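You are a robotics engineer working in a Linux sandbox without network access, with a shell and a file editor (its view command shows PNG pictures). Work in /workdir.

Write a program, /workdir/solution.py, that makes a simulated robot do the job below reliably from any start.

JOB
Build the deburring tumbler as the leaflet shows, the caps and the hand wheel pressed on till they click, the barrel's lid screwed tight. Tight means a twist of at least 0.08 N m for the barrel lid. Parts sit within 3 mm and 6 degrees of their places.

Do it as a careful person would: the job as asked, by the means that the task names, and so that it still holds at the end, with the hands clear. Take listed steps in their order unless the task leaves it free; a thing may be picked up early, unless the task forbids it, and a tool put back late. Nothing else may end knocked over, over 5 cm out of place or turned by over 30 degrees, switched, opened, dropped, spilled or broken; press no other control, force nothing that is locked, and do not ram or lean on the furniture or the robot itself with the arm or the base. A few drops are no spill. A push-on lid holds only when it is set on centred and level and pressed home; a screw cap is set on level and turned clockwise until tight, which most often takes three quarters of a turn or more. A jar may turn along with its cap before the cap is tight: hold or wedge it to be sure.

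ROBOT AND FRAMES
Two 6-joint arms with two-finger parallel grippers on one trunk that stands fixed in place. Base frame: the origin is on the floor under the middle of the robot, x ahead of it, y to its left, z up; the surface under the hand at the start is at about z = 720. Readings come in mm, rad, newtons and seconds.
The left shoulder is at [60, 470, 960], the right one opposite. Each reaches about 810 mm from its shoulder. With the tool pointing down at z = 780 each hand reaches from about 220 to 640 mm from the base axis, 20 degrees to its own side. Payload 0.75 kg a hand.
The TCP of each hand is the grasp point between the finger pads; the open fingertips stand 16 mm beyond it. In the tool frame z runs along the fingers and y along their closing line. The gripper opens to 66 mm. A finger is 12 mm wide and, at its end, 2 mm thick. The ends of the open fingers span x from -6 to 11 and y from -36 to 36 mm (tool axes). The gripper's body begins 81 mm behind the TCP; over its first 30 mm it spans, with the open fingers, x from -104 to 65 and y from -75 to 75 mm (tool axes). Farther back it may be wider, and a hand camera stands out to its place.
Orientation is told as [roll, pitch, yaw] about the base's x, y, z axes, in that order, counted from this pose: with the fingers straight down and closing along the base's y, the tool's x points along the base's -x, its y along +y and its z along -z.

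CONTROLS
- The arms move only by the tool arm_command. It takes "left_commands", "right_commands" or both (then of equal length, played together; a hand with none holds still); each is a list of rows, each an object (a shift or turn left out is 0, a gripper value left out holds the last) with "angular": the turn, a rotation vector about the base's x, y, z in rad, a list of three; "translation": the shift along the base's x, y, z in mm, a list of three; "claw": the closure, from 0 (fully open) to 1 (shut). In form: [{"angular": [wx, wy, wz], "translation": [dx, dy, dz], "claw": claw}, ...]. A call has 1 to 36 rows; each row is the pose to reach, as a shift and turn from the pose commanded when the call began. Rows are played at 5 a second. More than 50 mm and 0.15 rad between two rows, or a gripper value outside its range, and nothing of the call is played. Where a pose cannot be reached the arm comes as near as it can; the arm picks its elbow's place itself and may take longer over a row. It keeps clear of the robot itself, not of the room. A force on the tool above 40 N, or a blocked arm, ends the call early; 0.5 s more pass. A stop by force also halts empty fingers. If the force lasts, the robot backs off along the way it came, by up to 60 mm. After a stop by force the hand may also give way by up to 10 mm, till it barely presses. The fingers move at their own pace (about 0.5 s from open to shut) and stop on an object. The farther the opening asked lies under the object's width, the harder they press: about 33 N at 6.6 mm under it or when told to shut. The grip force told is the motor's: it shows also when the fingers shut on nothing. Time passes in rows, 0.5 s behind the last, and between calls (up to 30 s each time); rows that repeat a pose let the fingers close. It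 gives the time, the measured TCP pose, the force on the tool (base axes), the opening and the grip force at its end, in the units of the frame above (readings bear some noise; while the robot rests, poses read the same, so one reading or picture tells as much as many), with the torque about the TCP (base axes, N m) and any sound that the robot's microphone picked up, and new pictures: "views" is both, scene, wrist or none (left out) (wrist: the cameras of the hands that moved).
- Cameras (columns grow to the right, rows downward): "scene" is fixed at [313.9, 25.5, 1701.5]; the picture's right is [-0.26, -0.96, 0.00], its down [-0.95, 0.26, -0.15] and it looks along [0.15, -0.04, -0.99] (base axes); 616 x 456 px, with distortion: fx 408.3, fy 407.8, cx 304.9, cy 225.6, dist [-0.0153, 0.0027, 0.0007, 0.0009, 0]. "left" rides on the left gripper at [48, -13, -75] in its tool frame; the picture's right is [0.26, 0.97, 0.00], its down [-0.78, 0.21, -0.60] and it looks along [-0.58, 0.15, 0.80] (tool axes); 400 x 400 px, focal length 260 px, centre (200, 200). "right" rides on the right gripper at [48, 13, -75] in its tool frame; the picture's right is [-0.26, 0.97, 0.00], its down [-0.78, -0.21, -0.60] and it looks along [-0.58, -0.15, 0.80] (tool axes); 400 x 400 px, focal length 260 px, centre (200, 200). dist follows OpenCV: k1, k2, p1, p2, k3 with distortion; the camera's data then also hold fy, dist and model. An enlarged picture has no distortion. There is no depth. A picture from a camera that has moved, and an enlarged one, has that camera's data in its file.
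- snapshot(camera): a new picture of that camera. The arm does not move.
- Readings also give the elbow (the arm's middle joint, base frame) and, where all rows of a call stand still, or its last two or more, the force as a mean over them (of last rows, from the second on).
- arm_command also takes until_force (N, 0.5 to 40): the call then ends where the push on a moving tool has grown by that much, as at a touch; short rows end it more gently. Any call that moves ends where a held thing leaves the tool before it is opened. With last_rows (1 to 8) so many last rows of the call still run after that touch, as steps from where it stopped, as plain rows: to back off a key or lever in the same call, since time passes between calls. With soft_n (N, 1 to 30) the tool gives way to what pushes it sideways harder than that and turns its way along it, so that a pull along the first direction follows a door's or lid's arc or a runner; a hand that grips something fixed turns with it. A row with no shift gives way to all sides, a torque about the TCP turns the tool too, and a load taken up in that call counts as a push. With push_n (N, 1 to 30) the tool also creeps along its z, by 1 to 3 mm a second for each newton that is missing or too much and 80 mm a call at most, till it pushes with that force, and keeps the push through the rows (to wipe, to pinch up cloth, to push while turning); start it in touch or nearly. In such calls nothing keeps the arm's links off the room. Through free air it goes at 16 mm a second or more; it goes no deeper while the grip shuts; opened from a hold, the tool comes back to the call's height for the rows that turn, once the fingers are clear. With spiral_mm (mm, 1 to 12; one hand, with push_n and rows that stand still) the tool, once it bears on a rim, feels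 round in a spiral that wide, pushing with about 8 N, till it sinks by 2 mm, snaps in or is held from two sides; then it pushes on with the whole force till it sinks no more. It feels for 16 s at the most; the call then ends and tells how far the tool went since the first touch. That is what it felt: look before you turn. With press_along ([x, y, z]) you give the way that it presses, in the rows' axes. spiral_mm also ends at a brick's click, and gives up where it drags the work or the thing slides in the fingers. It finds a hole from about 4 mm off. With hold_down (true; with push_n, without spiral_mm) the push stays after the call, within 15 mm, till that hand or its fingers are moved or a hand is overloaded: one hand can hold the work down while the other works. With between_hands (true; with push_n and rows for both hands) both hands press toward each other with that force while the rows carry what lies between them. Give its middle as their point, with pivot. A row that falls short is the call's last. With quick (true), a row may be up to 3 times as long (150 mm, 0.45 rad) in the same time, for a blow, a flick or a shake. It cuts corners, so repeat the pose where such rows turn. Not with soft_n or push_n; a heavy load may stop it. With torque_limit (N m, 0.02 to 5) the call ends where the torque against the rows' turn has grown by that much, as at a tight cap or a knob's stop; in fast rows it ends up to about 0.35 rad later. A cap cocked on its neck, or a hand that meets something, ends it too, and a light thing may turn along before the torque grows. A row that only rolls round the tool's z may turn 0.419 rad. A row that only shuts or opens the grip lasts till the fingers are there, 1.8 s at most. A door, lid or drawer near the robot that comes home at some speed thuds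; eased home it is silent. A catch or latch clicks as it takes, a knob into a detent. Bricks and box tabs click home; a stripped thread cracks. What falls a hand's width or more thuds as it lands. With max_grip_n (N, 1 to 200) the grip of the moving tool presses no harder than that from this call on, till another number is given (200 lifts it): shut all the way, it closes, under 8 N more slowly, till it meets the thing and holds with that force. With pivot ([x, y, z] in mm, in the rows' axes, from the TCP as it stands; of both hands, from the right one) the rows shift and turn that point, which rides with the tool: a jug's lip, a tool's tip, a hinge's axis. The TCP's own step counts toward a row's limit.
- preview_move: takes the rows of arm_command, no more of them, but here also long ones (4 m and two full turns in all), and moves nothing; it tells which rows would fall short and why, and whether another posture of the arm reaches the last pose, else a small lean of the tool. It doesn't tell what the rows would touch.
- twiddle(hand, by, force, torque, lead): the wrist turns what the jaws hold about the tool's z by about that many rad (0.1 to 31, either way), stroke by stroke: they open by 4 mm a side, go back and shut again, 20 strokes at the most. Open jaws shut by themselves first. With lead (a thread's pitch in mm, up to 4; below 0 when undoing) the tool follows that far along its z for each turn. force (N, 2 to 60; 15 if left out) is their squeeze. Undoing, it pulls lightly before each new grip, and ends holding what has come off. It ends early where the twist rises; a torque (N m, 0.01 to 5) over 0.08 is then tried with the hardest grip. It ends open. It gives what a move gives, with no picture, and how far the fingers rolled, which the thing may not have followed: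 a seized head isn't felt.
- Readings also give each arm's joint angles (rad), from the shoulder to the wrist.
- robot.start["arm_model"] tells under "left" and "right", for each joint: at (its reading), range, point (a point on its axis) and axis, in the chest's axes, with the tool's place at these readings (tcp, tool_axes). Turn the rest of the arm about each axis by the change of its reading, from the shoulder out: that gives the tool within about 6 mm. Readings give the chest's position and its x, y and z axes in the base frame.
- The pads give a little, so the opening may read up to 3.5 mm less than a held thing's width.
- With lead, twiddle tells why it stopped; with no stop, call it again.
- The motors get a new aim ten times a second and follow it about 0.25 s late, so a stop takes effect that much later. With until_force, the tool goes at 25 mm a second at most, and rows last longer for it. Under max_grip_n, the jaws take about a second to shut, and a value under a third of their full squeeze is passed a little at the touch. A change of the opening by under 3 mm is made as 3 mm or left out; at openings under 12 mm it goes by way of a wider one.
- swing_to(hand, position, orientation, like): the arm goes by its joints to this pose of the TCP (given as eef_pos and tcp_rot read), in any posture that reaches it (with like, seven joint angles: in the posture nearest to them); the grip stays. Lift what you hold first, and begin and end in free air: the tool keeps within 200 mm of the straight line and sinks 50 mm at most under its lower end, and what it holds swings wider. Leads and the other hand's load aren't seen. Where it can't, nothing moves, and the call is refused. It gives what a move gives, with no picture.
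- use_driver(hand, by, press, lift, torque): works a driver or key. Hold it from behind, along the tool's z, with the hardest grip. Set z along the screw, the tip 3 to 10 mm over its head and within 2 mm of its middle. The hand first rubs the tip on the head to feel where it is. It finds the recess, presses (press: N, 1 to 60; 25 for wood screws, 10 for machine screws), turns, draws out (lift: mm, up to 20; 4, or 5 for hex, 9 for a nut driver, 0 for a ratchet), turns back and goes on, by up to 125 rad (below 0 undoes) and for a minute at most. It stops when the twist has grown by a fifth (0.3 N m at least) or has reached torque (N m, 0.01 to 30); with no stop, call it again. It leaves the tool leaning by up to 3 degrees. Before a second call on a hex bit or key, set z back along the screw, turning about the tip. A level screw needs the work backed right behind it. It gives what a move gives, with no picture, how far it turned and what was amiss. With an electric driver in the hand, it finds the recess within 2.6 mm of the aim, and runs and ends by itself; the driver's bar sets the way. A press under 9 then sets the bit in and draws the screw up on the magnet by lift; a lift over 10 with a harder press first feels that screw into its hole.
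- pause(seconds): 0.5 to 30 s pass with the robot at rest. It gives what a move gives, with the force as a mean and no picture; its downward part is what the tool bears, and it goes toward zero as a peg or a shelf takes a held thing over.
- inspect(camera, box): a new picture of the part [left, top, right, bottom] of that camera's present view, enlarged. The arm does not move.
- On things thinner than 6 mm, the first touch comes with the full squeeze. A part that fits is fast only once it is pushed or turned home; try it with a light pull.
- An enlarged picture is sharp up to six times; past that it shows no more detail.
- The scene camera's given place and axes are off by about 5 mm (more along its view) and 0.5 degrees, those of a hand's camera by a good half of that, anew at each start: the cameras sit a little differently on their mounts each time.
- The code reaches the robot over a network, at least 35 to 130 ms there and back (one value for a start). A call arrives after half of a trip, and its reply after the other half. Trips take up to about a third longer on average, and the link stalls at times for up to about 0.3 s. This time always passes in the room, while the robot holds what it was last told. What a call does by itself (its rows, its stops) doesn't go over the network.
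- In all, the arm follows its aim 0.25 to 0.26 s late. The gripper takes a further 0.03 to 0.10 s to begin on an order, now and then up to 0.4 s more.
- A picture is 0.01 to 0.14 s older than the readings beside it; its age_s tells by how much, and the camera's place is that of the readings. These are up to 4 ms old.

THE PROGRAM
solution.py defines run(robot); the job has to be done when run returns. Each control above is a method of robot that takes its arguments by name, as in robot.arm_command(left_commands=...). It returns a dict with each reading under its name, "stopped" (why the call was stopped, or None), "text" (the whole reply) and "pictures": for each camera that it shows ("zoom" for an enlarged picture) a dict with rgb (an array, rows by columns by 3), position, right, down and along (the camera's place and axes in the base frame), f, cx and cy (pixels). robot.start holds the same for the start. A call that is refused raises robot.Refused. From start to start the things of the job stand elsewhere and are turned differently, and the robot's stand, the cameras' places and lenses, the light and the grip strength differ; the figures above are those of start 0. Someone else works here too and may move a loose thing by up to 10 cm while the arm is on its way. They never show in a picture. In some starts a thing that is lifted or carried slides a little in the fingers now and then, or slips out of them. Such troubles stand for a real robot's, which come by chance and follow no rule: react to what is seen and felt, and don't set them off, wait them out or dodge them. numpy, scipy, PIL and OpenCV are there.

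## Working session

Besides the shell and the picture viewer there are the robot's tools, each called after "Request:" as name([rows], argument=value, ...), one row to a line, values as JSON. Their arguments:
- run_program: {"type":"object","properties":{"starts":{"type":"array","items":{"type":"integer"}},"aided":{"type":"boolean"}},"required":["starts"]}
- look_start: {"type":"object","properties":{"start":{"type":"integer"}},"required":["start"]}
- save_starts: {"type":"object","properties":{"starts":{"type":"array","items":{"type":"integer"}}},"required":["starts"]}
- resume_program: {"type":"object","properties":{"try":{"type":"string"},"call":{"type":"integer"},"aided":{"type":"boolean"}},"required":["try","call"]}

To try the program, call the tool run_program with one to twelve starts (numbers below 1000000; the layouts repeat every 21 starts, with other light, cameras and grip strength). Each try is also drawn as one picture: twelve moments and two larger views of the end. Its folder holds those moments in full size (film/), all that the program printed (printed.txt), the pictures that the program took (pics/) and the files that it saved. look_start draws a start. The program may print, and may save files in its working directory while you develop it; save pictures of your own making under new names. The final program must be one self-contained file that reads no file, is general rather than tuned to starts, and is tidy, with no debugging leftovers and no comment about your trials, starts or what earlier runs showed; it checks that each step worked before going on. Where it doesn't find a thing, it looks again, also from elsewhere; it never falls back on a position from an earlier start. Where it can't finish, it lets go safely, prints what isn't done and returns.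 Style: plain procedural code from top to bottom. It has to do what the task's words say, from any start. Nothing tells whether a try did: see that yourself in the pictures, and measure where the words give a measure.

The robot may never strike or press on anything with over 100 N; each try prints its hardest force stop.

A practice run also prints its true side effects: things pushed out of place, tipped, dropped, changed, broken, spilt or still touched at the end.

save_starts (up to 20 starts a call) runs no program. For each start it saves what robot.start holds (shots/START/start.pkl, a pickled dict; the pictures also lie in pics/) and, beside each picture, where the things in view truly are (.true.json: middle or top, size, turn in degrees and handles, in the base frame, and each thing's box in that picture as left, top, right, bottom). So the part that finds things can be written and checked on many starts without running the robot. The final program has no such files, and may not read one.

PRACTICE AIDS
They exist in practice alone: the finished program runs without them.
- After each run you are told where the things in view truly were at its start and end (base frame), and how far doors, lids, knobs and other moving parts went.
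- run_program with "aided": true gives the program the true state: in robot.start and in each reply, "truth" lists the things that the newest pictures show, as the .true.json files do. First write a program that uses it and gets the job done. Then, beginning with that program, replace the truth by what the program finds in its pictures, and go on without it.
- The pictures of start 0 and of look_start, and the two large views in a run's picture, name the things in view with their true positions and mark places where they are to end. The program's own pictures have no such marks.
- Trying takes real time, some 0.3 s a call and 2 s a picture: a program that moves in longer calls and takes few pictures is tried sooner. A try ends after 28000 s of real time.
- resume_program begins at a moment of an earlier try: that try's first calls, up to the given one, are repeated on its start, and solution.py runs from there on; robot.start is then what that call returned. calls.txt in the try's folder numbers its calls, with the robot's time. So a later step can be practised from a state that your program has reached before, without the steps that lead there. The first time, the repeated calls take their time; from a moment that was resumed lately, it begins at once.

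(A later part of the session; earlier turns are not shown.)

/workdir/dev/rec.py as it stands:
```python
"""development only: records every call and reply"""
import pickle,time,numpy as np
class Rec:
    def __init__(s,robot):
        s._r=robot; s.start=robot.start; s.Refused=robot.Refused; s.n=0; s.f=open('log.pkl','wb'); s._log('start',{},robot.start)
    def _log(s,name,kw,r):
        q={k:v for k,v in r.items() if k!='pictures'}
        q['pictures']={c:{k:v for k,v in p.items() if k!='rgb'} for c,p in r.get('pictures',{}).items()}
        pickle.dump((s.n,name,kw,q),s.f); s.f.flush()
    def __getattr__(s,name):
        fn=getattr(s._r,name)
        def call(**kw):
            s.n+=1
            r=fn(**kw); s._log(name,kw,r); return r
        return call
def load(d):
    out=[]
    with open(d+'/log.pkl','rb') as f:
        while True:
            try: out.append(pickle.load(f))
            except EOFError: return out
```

Request:
run_program(starts=[252,261,262,263,264,265,266,268,269,270,271,272], aided=true)

```text
start 252: the program ran to its end; ended at 892 s after 601 calls; force stops 0; side effects: none; picture: runs/061_start252/film.png
truly, at the start (base frame, mm): chip pan middle [379.0, -64.0, 730.0], turned -126.0 degrees; bearing block middle [683.0, 98.0, 743.0], turned -109.0 degrees; bearing block middle [523.0, 125.0, 743.0], turned -179.0 degrees; bearing block middle [619.0, 89.0, 743.0], turned -125.0 degrees; bearing block middle [457.0, 10.0, 743.0], turned -121.0 degrees; drive roller middle [603.0, -161.0, 740.0], turned 140.0 degrees; idle roller middle [648.0, -185.0, 740.0], turned 140.0 degrees; tumbler barrel middle [656.0, -2.0, 769.0], turned 37.0 degrees; bearing cap middle [267.0, -239.0, 726.0], turned -147.0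 degrees; bearing cap middle [300.0, -119.0, 726.0], turned -108.0 degrees; bearing cap middle [317.0, -218.0, 726.0], turned -96.0 degrees; bearing cap middle [376.0, -181.0, 726.0], turned -143.0 degrees; hand wheel middle [364.0, -267.0, 729.0], turned 16.0 degrees; barrel lid middle [534.0, -291.0, 727.0], turned 32.0 degrees; leaflet middle [710.0, -328.0, 853.0], turned -135.0 degrees; tumbler base middle [491.0, -110.0, 730.0], turned -135.0 degrees
truly, at the end (base frame, mm): chip pan middle [492.0, -109.0, 740.0], turned -135.0 degrees; bearing block middle [528.0, -44.0, 753.0], turned -135.0 degrees; bearing block middle [557.0, -74.0, 753.0], turned -135.0 degrees; bearing block middle [425.0, -146.0, 753.0], turned -135.0 degrees; bearing block middle [456.0, -175.0, 753.0], turned -135.0 degrees; drive roller middle [470.0, -102.0, 767.0], turned 135.0 degrees; idle roller middle [506.0, -124.0, 767.0], turned 135.0 degrees; tumbler barrel middle [650.0, -72.0, 748.0], turned 59.0 degrees; bearing cap middle [456.0, -175.0, 773.0], turned 45.0 degrees; bearing cap middle [425.0, -146.0, 773.0], turned -135.0 degrees; bearing cap middle [528.0, -44.0, 773.0], turned 45.0 degrees; bearing cap middle [557.0, -74.0, 773.0], turned -135.0 degrees; hand wheel middle [407.0, -165.0, 767.0], turned 135.0 degrees; barrel lid middle [534.0, -291.0, 727.0], turned 32.0 degrees; leaflet middle [710.0, -328.0, 853.0], turned -135.0 degrees; tumbler base middle [491.0, -110.0, 730.0], turned -135.0 degrees
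Trouble: the left arm did not get there: stopped in row 8 (left hand): the held thing left the tool; the commanded pose is now the measured one
The barrel was not put back: it has slipped out of the fingers
Trouble: no grip takes the barrel to its place
Trouble: no grip takes the barrel to its place
Trouble: no grip takes the barrel to its place
Trouble: no grip takes the barrel to its place
Trouble: no grip takes the barrel to its place
Not done: barrel, lid

start 261: the program ran to its end; ended at 1035 s after 755 calls; force stops 0; side effects: none; picture: runs/061_start261/film.png
truly, at the start (base frame, mm): chip pan middle [375.0, -38.0, 730.0], turned -149.0 degrees; bearing block middle [568.0, 115.0, 743.0], turned -160.0 degrees; bearing block middle [455.0, 80.0, 743.0], turned -139.0 degrees; bearing block middle [546.0, 16.0, 743.0], turned -127.0 degrees; bearing block middle [628.0, -33.0, 743.0], turned -157.0 degrees; drive roller middle [603.0, -135.0, 740.0], turned 131.0 degrees; idle roller middle [643.0, -166.0, 740.0], turned 131.0 degrees; tumbler barrel middle [648.0, 40.0, 769.0], turned 35.0 degrees; bearing cap middle [243.0, -228.0, 726.0], turned -135.0 degrees; bearing cap middle [261.0, -119.0, 726.0], turned -92.0 degrees; bearing cap middle [314.0, -274.0, 726.0], turned -122.0 degrees; bearing cap middle [348.0, -176.0, 726.0], turned -150.0 degrees; hand wheel middle [398.0, -236.0, 729.0], turned 65.0 degrees; barrel lid middle [396.0, -336.0, 727.0], turned 32.0 degrees; tumbler base middle [491.0, -110.0, 730.0], turned -135.0 degrees; leaflet middle [724.0, -294.0, 853.0], turned -136.0 degrees
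truly, at the end (base frame, mm): chip pan middle [491.0, -109.0, 740.0], turned -135.0 degrees; bearing block middle [527.0, -44.0, 753.0], turned -135.0 degrees; bearing block middle [558.0, -74.0, 753.0], turned -135.0 degrees; bearing block middle [456.0, -175.0, 753.0], turned -135.0 degrees; bearing block middle [425.0, -146.0, 753.0], turned -135.0 degrees; drive roller middle [469.0, -102.0, 767.0], turned 135.0 degrees; idle roller middle [507.0, -124.0, 767.0], turned -45.0 degrees; tumbler barrel middle [495.0, -106.0, 797.0], turned 135.0 degrees; bearing cap middle [456.0, -175.0, 773.0], turned 45.0 degrees; bearing cap middle [425.0, -146.0, 773.0], turned -135.0 degrees; bearing cap middle [558.0, -74.0, 773.0], turned 45.0 degrees; bearing cap middle [527.0, -44.0, 773.0], turned -135.0 degrees; hand wheel middle [406.0, -165.0, 767.0], turned 135.0 degrees; barrel lid middle [526.0, -74.0, 797.0], turned 135.0 degrees; tumbler base middle [491.0, -110.0, 730.0], turned -135.0 degrees; leaflet middle [724.0, -294.0, 853.0], turned -136.0 degrees
The tumbler is built.

start 262: the program ran to its end; ended at 1086 s after 797 calls; force stops 0; side effects: none; picture: runs/061_start262/film.png
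truly, at the start (base frame, mm): chip pan middle [379.0, -39.0, 730.0], turned -122.0 degrees; bearing block middle [468.0, 96.0, 743.0], turned -137.0 degrees; bearing block middle [593.0, 14.0, 743.0], turned -158.0 degrees; bearing block middle [551.0, 114.0, 743.0], turned -90.0 degrees; bearing block middle [507.0, 73.0, 743.0], turned -108.0 degrees; drive roller middle [617.0, -143.0, 740.0], turned 126.0 degrees; idle roller middle [656.0, -177.0, 740.0], turned 126.0 degrees; tumbler barrel middle [666.0, 59.0, 769.0], turned 63.0 degrees; bearing cap middle [232.0, -142.0, 726.0], turned -141.0 degrees; bearing cap middle [276.0, -111.0, 726.0], turned -127.0 degrees; bearing cap middle [366.0, -222.0, 726.0], turned -155.0 degrees; bearing cap middle [343.0, -149.0, 726.0], turned -128.0 degrees; hand wheel middle [485.0, -251.0, 729.0], turned 44.0 degrees; barrel lid middle [381.0, -330.0, 727.0], turned 29.0 degrees; leaflet middle [710.0, -328.0, 853.0], turned -135.0 degrees; tumbler base middle [491.0, -110.0, 730.0], turned -135.0 degrees
truly, at the end (base frame, mm): chip pan middle [491.0, -109.0, 740.0], turned -135.0 degrees; bearing block middle [557.0, -74.0, 753.0], turned -135.0 degrees; bearing block middle [426.0, -145.0, 753.0], turned -135.0 degrees; bearing block middle [456.0, -176.0, 753.0], turned -135.0 degrees; bearing block middle [528.0, -43.0, 753.0], turned -135.0 degrees; drive roller middle [468.0, -102.0, 767.0], turned 135.0 degrees; idle roller middle [506.0, -124.0, 767.0], turned -45.0 degrees; tumbler barrel middle [495.0, -105.0, 797.0], turned 135.0 degrees; bearing cap middle [426.0, -145.0, 773.0], turned 45.0 degrees; bearing cap middle [456.0, -176.0, 773.0], turned -135.0 degrees; bearing cap middle [557.0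, -74.0, 773.0], turned -135.0 degrees; bearing cap middle [528.0, -43.0, 773.0], turned -135.0 degrees; hand wheel middle [405.0, -165.0, 767.0], turned 135.0 degrees; barrel lid middle [527.0, -74.0, 797.0], turned 135.0 degrees; leaflet middle [710.0, -328.0, 853.0], turned -135.0 degrees; tumbler base middle [491.0, -110.0, 730.0], turned -135.0 degrees
The tumbler is built.

start 263: the program ran to its end; ended at 1042 s after 770 calls; force stops 0; side effects: none; picture: runs/061_start263/film.png
truly, at the start (base frame, mm): chip pan middle [418.0, 5.0, 730.0], turned -124.0 degrees; bearing block middle [480.0, 73.0, 743.0], turned -101.0 degrees; bearing block middle [549.0, 118.0, 743.0], turned -135.0 degrees; bearing block middle [588.0, 93.0, 743.0], turned -111.0 degrees; bearing block middle [524.0, 25.0, 743.0], turned -136.0 degrees; drive roller middle [568.0, -199.0, 740.0], turned 144.0 degrees; idle roller middle [615.0, -220.0, 740.0], turned 144.0 degrees; tumbler barrel middle [642.0, -56.0, 769.0], turned 16.0 degrees; bearing cap middle [336.0, -76.0, 726.0], turned -165.0 degrees; bearing cap middle [269.0, -134.0, 726.0], turned -156.0 degrees; bearing cap middle [406.0, -213.0, 726.0], turned -160.0 degrees; bearing cap middle [312.0, -179.0, 726.0], turned -124.0 degrees; hand wheel middle [353.0, -254.0, 729.0], turned 36.0 degrees; barrel lid middle [439.0, -292.0, 727.0], turned 73.0 degrees; roller rest middle [594.0, -205.0, 731.0], turned -126.0 degrees; tumbler base middle [491.0, -110.0, 730.0], turned -135.0 degrees
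truly, at the end (base frame, mm): chip pan middle [491.0, -109.0, 740.0], turned -135.0 degrees; bearing block middle [558.0, -74.0, 753.0], turned -135.0 degrees; bearing block middle [527.0, -44.0, 753.0], turned -135.0 degrees; bearing block middle [456.0, -175.0, 753.0], turned -135.0 degrees; bearing block middle [426.0, -145.0, 753.0], turned -135.0 degrees; drive roller middle [469.0, -101.0, 767.0], turned 135.0 degrees; idle roller middle [507.0, -124.0, 767.0], turned -45.0 degrees; tumbler barrel middle [496.0, -105.0, 797.0], turned 135.0 degrees; bearing cap middle [456.0, -175.0, 773.0], turned -135.0 degrees; bearing cap middle [426.0, -145.0, 773.0], turned 45.0 degrees; bearing cap middle [558.0, -74.0, 773.0], turned -135.0 degrees; bearing cap middle [527.0, -44.0, 773.0], turned -135.0 degrees; hand wheel middle [406.0, -165.0, 767.0], turned 135.0 degrees; barrel lid middle [527.0, -74.0, 797.0], turned 135.0 degrees; roller rest middle [594.0, -205.0, 731.0], turned -126.0 degrees; leaflet middle [710.0, -328.0, 853.0], turned -135.0 degrees
The tumbler is built.

start 264: the program ran to its end; ended at 1159 s after 889 calls; force stops 0; side effects: none; picture: runs/061_start264/film.png
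truly, at the start (base frame, mm): chip pan middle [456.0, 26.0, 730.0], turned -136.0 degrees; bearing block middle [639.0, 122.0, 743.0], turned -109.0 degrees; bearing block middle [520.0, 108.0, 743.0], turned -116.0 degrees; bearing block middle [569.0, -11.0, 743.0], turned -120.0 degrees; bearing block middle [602.0, -37.0, 743.0], turned -127.0 degrees; drive roller middle [554.0, -189.0, 740.0], turned 132.0 degrees; idle roller middle [596.0, -219.0, 740.0], turned 132.0 degrees; tumbler barrel middle [692.0, -47.0, 769.0], turned 76.0 degrees; bearing cap middle [275.0, -171.0, 726.0], turned -164.0 degrees; bearing cap middle [321.0, -104.0, 726.0], turned -148.0 degrees; bearing cap middle [278.0, -244.0, 726.0], turned -167.0 degrees; bearing cap middle [335.0, -158.0, 726.0], turned -140.0 degrees; hand wheel middle [386.0, -227.0, 729.0], turned 66.0 degrees; barrel lid middle [458.0, -339.0, 727.0], turned 57.0 degrees; tumbler base middle [491.0, -110.0, 730.0], turned -135.0 degrees; roller rest middle [579.0, -200.0, 731.0], turned -138.0 degrees
truly, at the end (base frame, mm): chip pan middle [491.0, -109.0, 740.0], turned -135.0 degrees; bearing block middle [527.0, -43.0, 753.0], turned -135.0 degrees; bearing block middle [557.0, -74.0, 753.0], turned -135.0 degrees; bearing block middle [456.0, -176.0, 753.0], turned -135.0 degrees; bearing block middle [425.0, -145.0, 753.0], turned -135.0 degrees; drive roller middle [468.0, -102.0, 767.0], turned 135.0 degrees; idle roller middle [507.0, -125.0, 767.0], turned -45.0 degrees; tumbler barrel middle [495.0, -106.0, 797.0], turned -45.0 degrees; bearing cap middle [456.0, -176.0, 773.0], turned -135.0 degrees; bearing cap middle [425.0, -145.0, 773.0], turned -135.0 degrees; bearing cap middle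 [557.0, -74.0, 773.0], turned 45.0 degrees; bearing cap middle [527.0, -43.0, 773.0], turned -135.0 degrees; hand wheel middle [405.0, -165.0, 767.0], turned 135.0 degrees; barrel lid middle [527.0, -74.0, 797.0], turned 135.0 degrees; leaflet middle [691.0, -333.0, 853.0], turned -137.0 degrees; roller rest middle [580.0, -201.0, 731.0], turned -138.0 degrees
The tumbler is built.

start 265: the program ran to its end; ended at 738 s after 575 calls; force stops 0; side effects: none; picture: runs/061_start265/film.png
truly, at the start (base frame, mm): chip pan middle [397.0, -32.0, 730.0], turned -144.0 degrees; bearing block middle [571.0, 183.0, 743.0], turned -96.0 degrees; bearing block middle [507.0, 125.0, 743.0], turned -148.0 degrees; bearing block middle [605.0, 127.0, 743.0], turned -120.0 degrees; bearing block middle [567.0, 97.0, 743.0], turned -105.0 degrees; drive roller middle [625.0, -139.0, 740.0], turned 152.0 degrees; idle roller middle [674.0, -152.0, 740.0], turned 152.0 degrees; tumbler barrel middle [667.0, 21.0, 769.0], turned 27.0 degrees; bearing cap middle [238.0, -227.0, 726.0], turned -125.0 degrees; bearing cap middle [307.0, -66.0, 726.0], turned -136.0 degrees; bearing cap middle [272.0, -124.0, 726.0], turned -153.0 degrees; bearing cap middle [342.0, -110.0, 726.0], turned -162.0 degrees; hand wheel middle [352.0, -267.0, 729.0], turned 38.0 degrees; barrel lid middle [473.0, -331.0, 727.0], turned 66.0 degrees; tumbler base middle [491.0, -110.0, 730.0], turned -135.0 degrees; leaflet middle [710.0, -328.0, 853.0], turned -135.0 degrees
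truly, at the end (base frame, mm): chip pan middle [491.0, -108.0, 740.0], turned -135.0 degrees; drive roller middle [468.0, -104.0, 767.0], turned 135.0 degrees; idle roller middle [507.0, -125.0, 767.0], turned 135.0 degrees; tumbler barrel middle [739.0, -40.0, 769.0], turned 23.0 degrees; bearing cap middle [558.0, -74.0, 773.0], turned 45.0 degrees; bearing cap middle [426.0, -146.0, 773.0], turned -135.0 degrees; bearing cap middle [456.0, -175.0, 773.0], turned 45.0 degrees; bearing cap middle [527.0, -44.0, 773.0], turned -135.0 degrees; hand wheel middle [405.0, -167.0, 767.0], turned 135.0 degrees; barrel lid middle [473.0, -331.0, 727.0], turned 66.0 degrees; leaflet middle [710.0, -328.0, 853.0], turned -135.0 degrees; tumbler base middle [491.0, -110.0, 730.0], turned -135.0 degrees
Trouble: the barrel is not where it was
Trouble: no grip takes the barrel to its place
Trouble: no grip takes the barrel to its place
Trouble: no grip takes the barrel to its place
Trouble: no grip takes the barrel to its place
Trouble: no grip takes the barrel to its place
Not done: barrel, lid

start 266: the program ran to its end; ended at 1144 s after 854 calls; force stops 0; side effects: none; picture: runs/061_start266/film.png
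truly, at the start (base frame, mm): chip pan middle [439.0, 1.0, 730.0], turned -129.0 degrees; bearing block middle [672.0, 88.0, 743.0], turned -160.0 degrees; bearing block middle [484.0, 90.0, 743.0], turned -134.0 degrees; bearing block middle [573.0, 155.0, 743.0], turned -111.0 degrees; bearing block middle [559.0, 90.0, 743.0], turned -162.0 degrees; drive roller middle [538.0, -209.0, 740.0], turned 141.0 degrees; idle roller middle [584.0, -232.0, 740.0], turned 141.0 degrees; tumbler barrel middle [622.0, -43.0, 769.0], turned 39.0 degrees; bearing cap middle [321.0, -86.0, 726.0], turned -105.0 degrees; bearing cap middle [320.0, -194.0, 726.0], turned -144.0 degrees; bearing cap middle [372.0, -167.0, 726.0], turned -158.0 degrees; hand wheel middle [377.0, -254.0, 729.0], turned 35.0 degrees; barrel lid middle [439.0, -348.0, 727.0], turned 54.0 degrees; tumbler base middle [491.0, -110.0, 730.0], turned -135.0 degrees; roller rest middle [564.0, -216.0, 731.0], turned -129.0 degrees; leaflet middle [696.0, -328.0, 853.0], turned -133.0 degrees
truly, at the end (base frame, mm): chip pan middle [491.0, -108.0, 740.0], turned -135.0 degrees; bearing block middle [558.0, -74.0, 753.0], turned -135.0 degrees; bearing block middle [527.0, -44.0, 753.0], turned -135.0 degrees; bearing block middle [456.0, -175.0, 753.0], turned -135.0 degrees; bearing block middle [425.0, -146.0, 753.0], turned -135.0 degrees; drive roller middle [469.0, -102.0, 767.0], turned 135.0 degrees; idle roller middle [507.0, -125.0, 767.0], turned -45.0 degrees; tumbler barrel middle [496.0, -105.0, 797.0], turned 125.0 degrees; bearing cap middle [425.0, -146.0, 773.0], turned 45.0 degrees; bearing cap middle [456.0, -175.0, 773.0], turned -135.0 degrees; bearing cap middle [527.0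, -44.0, 773.0], turned -135.0 degrees; bearing cap middle [558.0, -74.0, 773.0], turned -135.0 degrees; hand wheel middle [406.0, -165.0, 767.0], turned 135.0 degrees; barrel lid middle [528.0, -73.0, 797.0], turned 135.0 degrees; roller rest middle [565.0, -216.0, 731.0], turned -129.0 degrees; leaflet middle [696.0, -328.0, 853.0], turned -133.0 degrees
Trouble: the lid is not where it was
The tumbler is built.

start 268: the program ran to its end; ended at 1082 s after 796 calls; force stops 0; side effects: none; picture: runs/061_start268/film.png
truly, at the start (base frame, mm): chip pan middle [357.0, -49.0, 730.0], turned -131.0 degrees; bearing block middle [478.0, 65.0, 743.0], turned -102.0 degrees; bearing block middle [530.0, 81.0, 743.0], turned -106.0 degrees; bearing block middle [499.0, 129.0, 743.0], turned -141.0 degrees; bearing block middle [520.0, 33.0, 743.0], turned -128.0 degrees; drive roller middle [534.0, -203.0, 740.0], turned 131.0 degrees; idle roller middle [575.0, -234.0, 740.0], turned 131.0 degrees; tumbler barrel middle [604.0, -3.0, 769.0], turned 53.0 degrees; bearing cap middle [259.0, -235.0, 726.0], turned -139.0 degrees; bearing cap middle [280.0, -142.0, 726.0], turned -147.0 degrees; bearing cap middle [324.0, -195.0, 726.0], turned -128.0 degrees; bearing cap middle [379.0, -173.0, 726.0], turned -160.0 degrees; hand wheel middle [376.0, -258.0, 729.0], turned 25.0 degrees; barrel lid middle [452.0, -305.0, 727.0], turned 30.0 degrees; leaflet middle [691.0, -339.0, 853.0], turned -135.0 degrees; roller rest middle [558.0, -214.0, 731.0], turned -139.0 degrees
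truly, at the end (base frame, mm): chip pan middle [491.0, -108.0, 740.0], turned -135.0 degrees; bearing block middle [528.0, -44.0, 753.0], turned -135.0 degrees; bearing block middle [456.0, -175.0, 753.0], turned -135.0 degrees; bearing block middle [558.0, -74.0, 753.0], turned -135.0 degrees; bearing block middle [426.0, -145.0, 753.0], turned -135.0 degrees; drive roller middle [468.0, -102.0, 767.0], turned 135.0 degrees; idle roller middle [507.0, -125.0, 767.0], turned 135.0 degrees; tumbler barrel middle [495.0, -107.0, 797.0], turned 135.0 degrees; bearing cap middle [456.0, -175.0, 773.0], turned -135.0 degrees; bearing cap middle [425.0, -145.0, 773.0], turned -135.0 degrees; bearing cap middle [528.0, -44.0, 773.0], turned -135.0 degrees; bearing cap middle [558.0, -74.0, 773.0], turned -135.0 degrees; hand wheel middle [405.0, -165.0, 767.0], turned 135.0 degrees; barrel lid middle [526.0, -75.0, 797.0], turned 135.0 degrees; roller rest middle [558.0, -214.0, 731.0], turned -139.0 degrees; leaflet middle [691.0, -339.0, 853.0], turned -135.0 degrees
Trouble: the block 4 has slid in the fingers
The tumbler is built.

start 269: the program ran to its end; ended at 1070 s after 778 calls; force stops 0; side effects: none; picture: runs/061_start269/film.png
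truly, at the start (base frame, mm): chip pan middle [438.0, 22.0, 730.0], turned -114.0 degrees; bearing block middle [586.0, 151.0, 743.0], turned -158.0 degrees; bearing block middle [486.0, 101.0, 743.0], turned -139.0 degrees; bearing block middle [526.0, 114.0, 743.0], turned -104.0 degrees; bearing block middle [583.0, 73.0, 743.0], turned -141.0 degrees; drive roller middle [597.0, -151.0, 740.0], turned 128.0 degrees; idle roller middle [637.0, -183.0, 740.0], turned 128.0 degrees; tumbler barrel middle [636.0, 11.0, 769.0], turned 45.0 degrees; bearing cap middle [228.0, -154.0, 726.0], turned -116.0 degrees; bearing cap middle [318.0, -100.0, 726.0], turned -130.0 degrees; bearing cap middle [326.0, -245.0, 726.0], turned -143.0 degrees; bearing cap middle [303.0, -154.0, 726.0], turned 180.0 degrees; hand wheel middle [498.0, -258.0, 729.0], turned 27.0 degrees; barrel lid middle [466.0, -349.0, 727.0], turned 23.0 degrees; tumbler base middle [491.0, -110.0, 730.0], turned -135.0 degrees; roller rest middle [621.0, -163.0, 731.0], turned -142.0 degrees
truly, at the end (base frame, mm): chip pan middle [490.0, -110.0, 740.0], turned -135.0 degrees; bearing block middle [456.0, -176.0, 753.0], turned -135.0 degrees; bearing block middle [558.0, -74.0, 753.0], turned -135.0 degrees; bearing block middle [527.0, -44.0, 753.0], turned -135.0 degrees; bearing block middle [425.0, -145.0, 753.0], turned -135.0 degrees; drive roller middle [468.0, -103.0, 767.0], turned 135.0 degrees; idle roller middle [507.0, -125.0, 767.0], turned -45.0 degrees; tumbler barrel middle [496.0, -106.0, 797.0], turned 135.0 degrees; bearing cap middle [425.0, -145.0, 773.0], turned 45.0 degrees; bearing cap middle [456.0, -176.0, 773.0], turned -135.0 degrees; bearing cap middle [558.0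, -74.0, 773.0], turned -135.0 degrees; bearing cap middle [527.0, -44.0, 773.0], turned -135.0 degrees; hand wheel middle [405.0, -166.0, 767.0], turned 136.0 degrees; barrel lid middle [528.0, -74.0, 797.0], turned 135.0 degrees; leaflet middle [715.0, -311.0, 853.0], turned -134.0 degrees; tumbler base middle [491.0, -110.0, 730.0], turned -135.0 degrees
The tumbler is built.

start 270: the program ran to its end; ended at 1051 s after 727 calls; force stops 0; side effects: none; picture: runs/061_start270/film.png
truly, at the start (base frame, mm): chip pan middle [407.0, -1.0, 730.0], turned -132.0 degrees; bearing block middle [530.0, 148.0, 743.0], turned -132.0 degrees; bearing block middle [589.0, -32.0, 743.0], turned -138.0 degrees; bearing block middle [539.0, 89.0, 743.0], turned -132.0 degrees; bearing block middle [583.0, 59.0, 743.0], turned -100.0 degrees; drive roller middle [537.0, -222.0, 740.0], turned 121.0 degrees; idle roller middle [573.0, -259.0, 740.0], turned 121.0 degrees; tumbler barrel middle [646.0, 35.0, 769.0], turned 49.0 degrees; bearing cap middle [256.0, -142.0, 726.0], turned -159.0 degrees; bearing cap middle [324.0, -65.0, 726.0], turned -102.0 degrees; bearing cap middle [303.0, -174.0, 726.0], turned -138.0 degrees; bearing cap middle [318.0, -126.0, 726.0], turned -133.0 degrees; hand wheel middle [413.0, -221.0, 729.0], turned 29.0 degrees; barrel lid middle [356.0, -248.0, 727.0], turned 50.0 degrees; tumbler base middle [491.0, -110.0, 730.0], turned -135.0 degrees; roller rest middle [559.0, -237.0, 731.0], turned -149.0 degrees
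truly, at the end (base frame, mm): chip pan middle [491.0, -109.0, 740.0], turned -135.0 degrees; bearing block middle [557.0, -74.0, 753.0], turned -135.0 degrees; bearing block middle [425.0, -145.0, 753.0], turned -135.0 degrees; bearing block middle [456.0, -176.0, 753.0], turned -135.0 degrees; bearing block middle [527.0, -44.0, 753.0], turned -135.0 degrees; drive roller middle [469.0, -102.0, 767.0], turned 135.0 degrees; idle roller middle [506.0, -125.0, 767.0], turned 135.0 degrees; tumbler barrel middle [495.0, -106.0, 797.0], turned 135.0 degrees; bearing cap middle [456.0, -176.0, 773.0], turned 45.0 degrees; bearing cap middle [425.0, -145.0, 773.0], turned -135.0 degrees; bearing cap middle [557.0, -74.0, 773.0], turned -135.0 degrees; bearing cap middle [527.0, -44.0, 773.0], turned -135.0 degrees; hand wheel middle [406.0, -166.0, 767.0], turned 135.0 degrees; barrel lid middle [527.0, -74.0, 797.0], turned 135.0 degrees; roller rest middle [560.0, -237.0, 731.0], turned -149.0 degrees; leaflet middle [710.0, -328.0, 853.0], turned -135.0 degrees
The tumbler is built.

start 271: the program ran to its end; ended at 932 s after 700 calls; force stops 0; side effects: none; picture: runs/061_start271/film.png
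truly, at the start (base frame, mm): chip pan middle [387.0, -37.0, 730.0], turned -126.0 degrees; bearing block middle [570.0, 142.0, 743.0], turned -109.0 degrees; bearing block middle [621.0, 43.0, 743.0], turned -113.0 degrees; bearing block middle [526.0, 19.0, 743.0], turned -115.0 degrees; bearing block middle [464.0, 44.0, 743.0], turned -141.0 degrees; drive roller middle [537.0, -221.0, 740.0], turned 136.0 degrees; idle roller middle [581.0, -248.0, 740.0], turned 136.0 degrees; tumbler barrel middle [650.0, -119.0, 769.0], turned 59.0 degrees; bearing cap middle [264.0, -249.0, 726.0], turned -147.0 degrees; bearing cap middle [313.0, -125.0, 726.0], turned -119.0 degrees; bearing cap middle [303.0, -205.0, 726.0], turned -146.0 degrees; bearing cap middle [345.0, -174.0, 726.0], turned -145.0 degrees; hand wheel middle [396.0, -208.0, 729.0], turned 43.0 degrees; barrel lid middle [381.0, -295.0, 727.0], turned 42.0 degrees; tumbler base middle [491.0, -110.0, 730.0], turned -135.0 degrees; roller rest middle [563.0, -230.0, 731.0], turned -134.0 degrees
truly, at the end (base frame, mm): chip pan middle [491.0, -108.0, 740.0], turned -135.0 degrees; bearing block middle [527.0, -44.0, 753.0], turned -135.0 degrees; bearing block middle [425.0, -145.0, 753.0], turned -135.0 degrees; bearing block middle [456.0, -175.0, 753.0], turned -135.0 degrees; bearing block middle [558.0, -74.0, 753.0], turned -135.0 degrees; drive roller middle [469.0, -102.0, 767.0], turned 135.0 degrees; idle roller middle [507.0, -124.0, 767.0], turned -45.0 degrees; tumbler barrel middle [496.0, -105.0, 797.0], turned -45.0 degrees; bearing cap middle [527.0, -44.0, 773.0], turned 45.0 degrees; bearing cap middle [425.0, -145.0, 773.0], turned -135.0 degrees; bearing cap middle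 [456.0, -175.0, 773.0], turned -135.0 degrees; bearing cap middle [558.0, -74.0, 773.0], turned -135.0 degrees; hand wheel middle [406.0, -165.0, 767.0], turned -45.0 degrees; barrel lid middle [528.0, -73.0, 797.0], turned 135.0 degrees; roller rest middle [563.0, -230.0, 731.0], turned -134.0 degrees; tumbler base middle [491.0, -110.0, 730.0], turned -135.0 degrees
The tumbler is built.

start 272: the program ran to its end; ended at 1067 s after 769 calls; force stops 0; side effects: none; picture: runs/061_start272/film.png
truly, at the start (base frame, mm): chip pan middle [402.0, 3.0, 730.0], turned -133.0 degrees; bearing block middle [603.0, 25.0, 743.0], turned -144.0 degrees; bearing block middle [561.0, 128.0, 743.0], turned -144.0 degrees; bearing block middle [524.0, 111.0, 743.0], turned -132.0 degrees; bearing block middle [549.0, 40.0, 743.0], turned -145.0 degrees; drive roller middle [583.0, -189.0, 740.0], turned 143.0 degrees; idle roller middle [629.0, -210.0, 740.0], turned 143.0 degrees; tumbler barrel middle [717.0, -89.0, 769.0], turned 19.0 degrees; bearing cap middle [250.0, -208.0, 726.0], turned -165.0 degrees; bearing cap middle [351.0, -85.0, 726.0], turned -137.0 degrees; bearing cap middle [280.0, -147.0, 726.0], turned -127.0 degrees; bearing cap middle [348.0, -228.0, 726.0], turned -138.0 degrees; hand wheel middle [421.0, -219.0, 729.0], turned 54.0 degrees; barrel lid middle [364.0, -288.0, 727.0], turned 80.0 degrees; tumbler base middle [491.0, -110.0, 730.0], turned -135.0 degrees; roller rest middle [609.0, -195.0, 731.0], turned -127.0 degrees
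truly, at the end (base frame, mm): chip pan middle [491.0, -109.0, 740.0], turned -135.0 degrees; bearing block middle [527.0, -44.0, 753.0], turned -135.0 degrees; bearing block middle [456.0, -176.0, 753.0], turned -135.0 degrees; bearing block middle [557.0, -74.0, 753.0], turned -135.0 degrees; bearing block middle [425.0, -146.0, 753.0], turned -135.0 degrees; drive roller middle [468.0, -103.0, 767.0], turned 135.0 degrees; idle roller middle [506.0, -125.0, 767.0], turned -45.0 degrees; tumbler barrel middle [495.0, -107.0, 797.0], turned -44.0 degrees; bearing cap middle [527.0, -44.0, 773.0], turned 45.0 degrees; bearing cap middle [456.0, -176.0, 773.0], turned -135.0 degrees; bearing cap middle [425.0, -146.0, 773.0], turned -135.0 degrees; bearing cap middle [557.0, -74.0, 773.0], turned -135.0 degrees; hand wheel middle [405.0, -166.0, 767.0], turned 135.0 degrees; barrel lid middle [527.0, -75.0, 797.0], turned 135.0 degrees; leaflet middle [675.0, -361.0, 853.0], turned -135.0 degrees; tumbler base middle [491.0, -110.0, 730.0], turned -135.0 degrees
Trouble: the cap 1 is not where it was
The tumbler is built.
```

```bash
cd /workdir && cp bak/solution_final1.py solution.py; awk '/==== take barrel/{f=1} f' runs/061_start252/dev.txt | grep -v "obs scene\|in place" | cut -c1-200 | head -20; ls runs/061_start252 | grep cp_12; sed -n 126,146p src/b_shapes.py; cat src/g_room.py | sed -n 20,106p
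```

```text
[522] ==== take barrel left True 56 5.1 [-192.38   40.46   -0.05   -0.04    0.03  142.36]
[525]   obs left 259 barrel 0.91 [-2.3  -0.45  1.75 -0.05 -0.1  -0.04] sd [1.02 1.2  0.83 0.28 0.29 0.35]
[535]   obs left 259 barrel 0.89 [ 1.42  0.84  1.15 -0.01  0.05 -0.02] sd [0.92 0.93 0.69 0.26 0.27 0.34]
[538]   obs left 259 barrel 0.9 [ 0.57 -0.12  1.08  0.06 -0.2  -0.01] sd [0.88 0.77 0.49 0.56 0.63 0.41]
[538] hold barrel True [-1.94  0.25 -0.51 -0.07  0.01  0.15]
[539]    !! stopped in row 8 (left hand): the held thing left the tool; the commanded pose is now the measured one ['heard: thud', 'stopped in row 8 (left hand): the held thing left the tool; the comm
[539] TROUBLE the left arm did not get there: stopped in row 8 (left hand): the held thing left the tool; the commanded pose is now the measured one
[540] TROUBLE in put_back it has slipped out of the fingers
[553]   obs right 259 base 0.53 [-0.18  0.65  0.53  0.03  0.08 -0.11] sd [0.85 1.03 0.91 0.26 0.26 0.29]
[554] track barrel 2 0.65 [np.float64(0.54), np.float64(0.44), np.float64(0.54), np.float64(0.53), np.float64(0.46), np.float64(0.53), np.float64(0.54), np.float64(0.57), np.float64(0.63), np.float64(
[554] track barrel 2 1.0 [np.float64(1.57), np.float64(1.57), np.float64(1.58), np.float64(1.53), np.float64(1.58), np.float64(1.57), np.float64(1.3), np.float64(1.54), np.float64(1.58), np.float64(1.
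[554] tracked barrel 1.58 [-125.99   39.42   27.97  -57.97  -75.82  -57.96] TRUE tumbler barrel [-139.3   85.6   28. ] yaw 59.0 tilt 90 base [491.0, -110.0, 730.0] -135.0
[554] survey [('barrel', '[-125.99   39.42   27.97  -57.97  -75.82  -57.96]'), ('lid', '[  98.47  157.96   -0.02    0.01   -0.02 -128.82]')]
[554] checkpoint 12barrel_554
[554] TROUBLE no grip takes the barrel to its place
[564]   obs right 259 base 0.56 [-0.37  0.51  0.51  0.04  0.09 -0.05] sd [0.84 1.01 0.9  0.26 0.26 0.29]
[565] track barrel 2 0.63 [np.float64(0.54), np.float64(0.46), np.float64(0.62), np.float64(0.59), np.float64(0.46), np.float64(0.49), np.float64(0.57), np.float64(0.44), np.float64(0.53), np.float64(
[565] track barrel 2 1.01 [np.float64(1.56), np.float64(1.59), np.float64(1.6), np.float64(1.53), np.float64(1.6), np.float64(1.61), np.float64(1.31), np.float64(1.31), np.float64(1.61), np.float64(1.
[565] tracked barrel 1.61 [-125.88   39.41   27.97  -57.96  -75.82  -57.96] TRUE tumbler barrel [-139.3   85.6   28. ] yaw 59.0 tilt 90 base [491.0, -110.0, 730.0] -135.0
[565] survey [('barrel', '[-125.88   39.41   27.97  -57.96  -75.82  -57.96]'), ('lid', '[  98.53  157.98   -0.02    0.01   -0.02 -128.83]')]
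cp_12barrel_522.pkl
cp_12barrel_554.pkl
cp_12barrel_565.pkl
cp_12barrel_576.pkl
cp_12barrel_587.pkl
cp_12barrel_598.pkl
                  line(spots[1], spots[3], X, side * Y)]
    return make_shape(edges, bodies)


HAND = make_shape([], [corners([-22, -60, -73], [24, 60, -50]), corners([-24, -76, -97], [26, 76, -73]),
                       corners([-106, -26, -137], [-24, 26, -95]), corners([47, -22, -93], [66, 22, -71]),
                       corners([-32, -30, -220], [28, 30, -97])])
SOCKETS = [(-72.0, 21.0), (-72.0, -21.0), (72.0, 21.0), (72.0, -21.0)]
BASE = make_shape(
    [rectangle([0, 0, 20], 87.9, 55.9, Z), rectangle([0, 0, 0], 88, 56, -Z, weight=0.3), uprights(87.9, 55.9, 0, 20),
     rectangle([0, 0, 20], 52.7, 29.7, Z, -1, inset=4)]
    + [rectangle([x, y, 20], 8.55, 12.55, Z, -1, inset=1.5) for x, y in SOCKETS],
    tray((88, 56), (52.7, 29.7), 10, 20), tint="blue")
REST = make_shape([], [corners([x - 5, -45, 0], [x + 5, 45, 22]) for x in (-57, 57)] + [corners([-62, -45, 0], [62, 45, 3])])
TRUNK = make_shape([], [corners([-150, -560, -400], [177, 560, -130])])
LEAFLET = make_shape([], [np.array([[x, y, z] for x in (-210, 210) for y, z in ((0, 0), (150, 265), (193, 0))], float)])
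SHAPES = {"base": BASE, "pan": pan_shape(), "block": block_shape(), "drive": roller_shape(103),
          "idle": roller_shape(81), "cap": cap_shape(), "wheel": wheel_shape(), "barrel": barrel_shape(),
          "lid": lid_shape()}
        name = S.things[name].parent
    return name


def obstacles(hand, ignore=()):
    """Shape, inverse pose and middle of everything that does not move with this hand."""
    return [(thing.shape, inverse(place(name)), middle(name)) for name, thing in S.things.items()
            if thing.shape and carrier(name) != hand and name not in ignore] + [S.trunk]


def gap_to(points, things, most=40.0):
    """How near the points come to the things, up to a limit."""
    low, high = points.min(0), points.max(0)
    for shape, back, centre in things:
        if norm(centre - np.clip(centre, low, high)) < shape.radius + most:
            near = points[((points - centre) ** 2).sum(1) < (shape.radius + max(most, 0)) ** 2]
            if len(near):
                local = apply(back, near)
                most = min([most] + [(local @ planes[:, :3].T + planes[:, 3]).max(1).min() for planes in shape.solids])
    return float(most)


def over_table(points):
    """How far the points keep above the table, or beyond its near edge."""
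    local = apply(inverse(place("edge")), points)
    return np.maximum(local[:, 2], -local[:, 1] - 8).min()


def hand_gaps(tool, width, things):
    """The room around the fingers and around the rest of the hand, in a pose of the tool."""
    fingers, body = apply(tool, cloud(finger_shape(round(width)))), apply(tool, cloud(HAND))
    return gap_to(fingers, things), min(gap_to(body, things), over_table(body))


def load_of(hand):
    return [name for name, thing in S.things.items() if thing.shape and carrier(name) == hand and name != hand
            and name != hand + " fingers"]


def travel(hand, target, claw=None, pace=30.0):
    """Goes to a pose in free air, on the lowest arc that keeps clear of everything."""
    take_aim(hand)
    arm = S.arms[hand]
    goal = joints_for(hand, target, np.zeros(6))
    points = np.vstack([cloud(HAND), cloud(finger_shape(round(arm.width))), cloud(finger_shape(66))]
                       + [apply(inverse(place(hand)) @ place(name), cloud(S.things[name].shape)) for name in load_of(hand)])
    things = obstacles(hand)

    def room(joints):
        moved = apply(forward(arm, joints + arm.offsets), points)
        return min(gap_to(moved, things, 30), over_table(moved))

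    shares = np.linspace(0, 1, 25)
    onward = np.clip((shares - 0.08) / 0.84, 0, 1)
    needed = np.minimum(22, np.minimum(room(arm.joints) + shares * 100, room(goal) + (1 - shares) * 100) - 3)
    best = None
    for lift in (0, 0.05, 0.1, 0.16, 0.24, 0.34):
        path = arm.joints + np.outer(onward if lift else shares, goal - arm.joints)
        path[:, 1] -= lift * np.sqrt(np.clip(np.minimum(shares, 1 - shares) / 0.25, 0, 1))
        short = max(need - room(joints) for joints, need in zip(path[1:-1], needed[1:-1]))
        if best is None or short < best[0]:
            best = short, path
        if short <= 0:
            break
    if best[0] > 14:
        raise Trouble(f"the {hand} arm has no free way to {np.round(target[:3, 3])}")
    follow(hand, best[1], pace, claw)


def park(hand):
    """Takes a hand out of the way, and out of the scene camera's sight of the table."""
    shoulder = S.arms[hand].shoulder
    target = pose(shoulder + [270, -40 * np.sign(shoulder[1]), 0], aimed(0, 0))
    if norm(place(hand)[:3, 3] - target[:3, 3]) > 40:
        travel(hand, target)


def gaze(hand, point, rotation, distance):
    """The tool's pose, with these axes, whose camera looks straight at the point."""
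    camera = pose(rotation=rotation) @ S.things[hand + " camera"].local
    return pose(point - camera[:3, 2] * distance - camera[:3, 3], rotation)


def easy_posture(hand, tool, reach=593.0, near=np.zeros(6)):
    """Joints for a pose well within reach, or None."""
    joints = posture(S.arms[hand], tool, near, reach, 0.005)
    return None if joints is None or abs(joints[3]) > 2.2 or joints[2] > 2.62 else joints
```

View /workdir/runs/061_start252/film/11_892s.png

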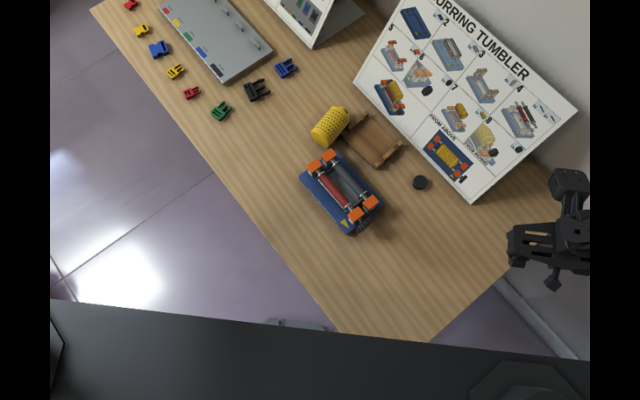

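```bash
cd /workdir && cmp solution.py bak/solution_final1.py && echo same && wc -l solution.py src/*.py && diff -rq src bak/src_2400; ls runs | tail -30
```

```text
same
  2498 solution.py
    86 src/a_math.py
   144 src/b_shapes.py
   223 src/c_vision.py
    88 src/d_arms.py
   229 src/e_world.py
   177 src/f_motion.py
   106 src/g_room.py
   234 src/h_planning.py
   251 src/i_handling.py
   337 src/j_fitting.py
   407 src/k_finding.py
   233 src/l_job.py
  5013 total
057_start240
057_start241
057_start242
057_start243
057_start244
057_start246
058_start235
059_start235
060_start20
060_start252
060_start253
060_start254
060_start255
060_start256
060_start257
060_start258
060_start259
060_start260
061_start252
061_start261
061_start262
061_start263
061_start264
061_start265
061_start266
061_start268
061_start269
061_start270
061_start271
061_start272
```

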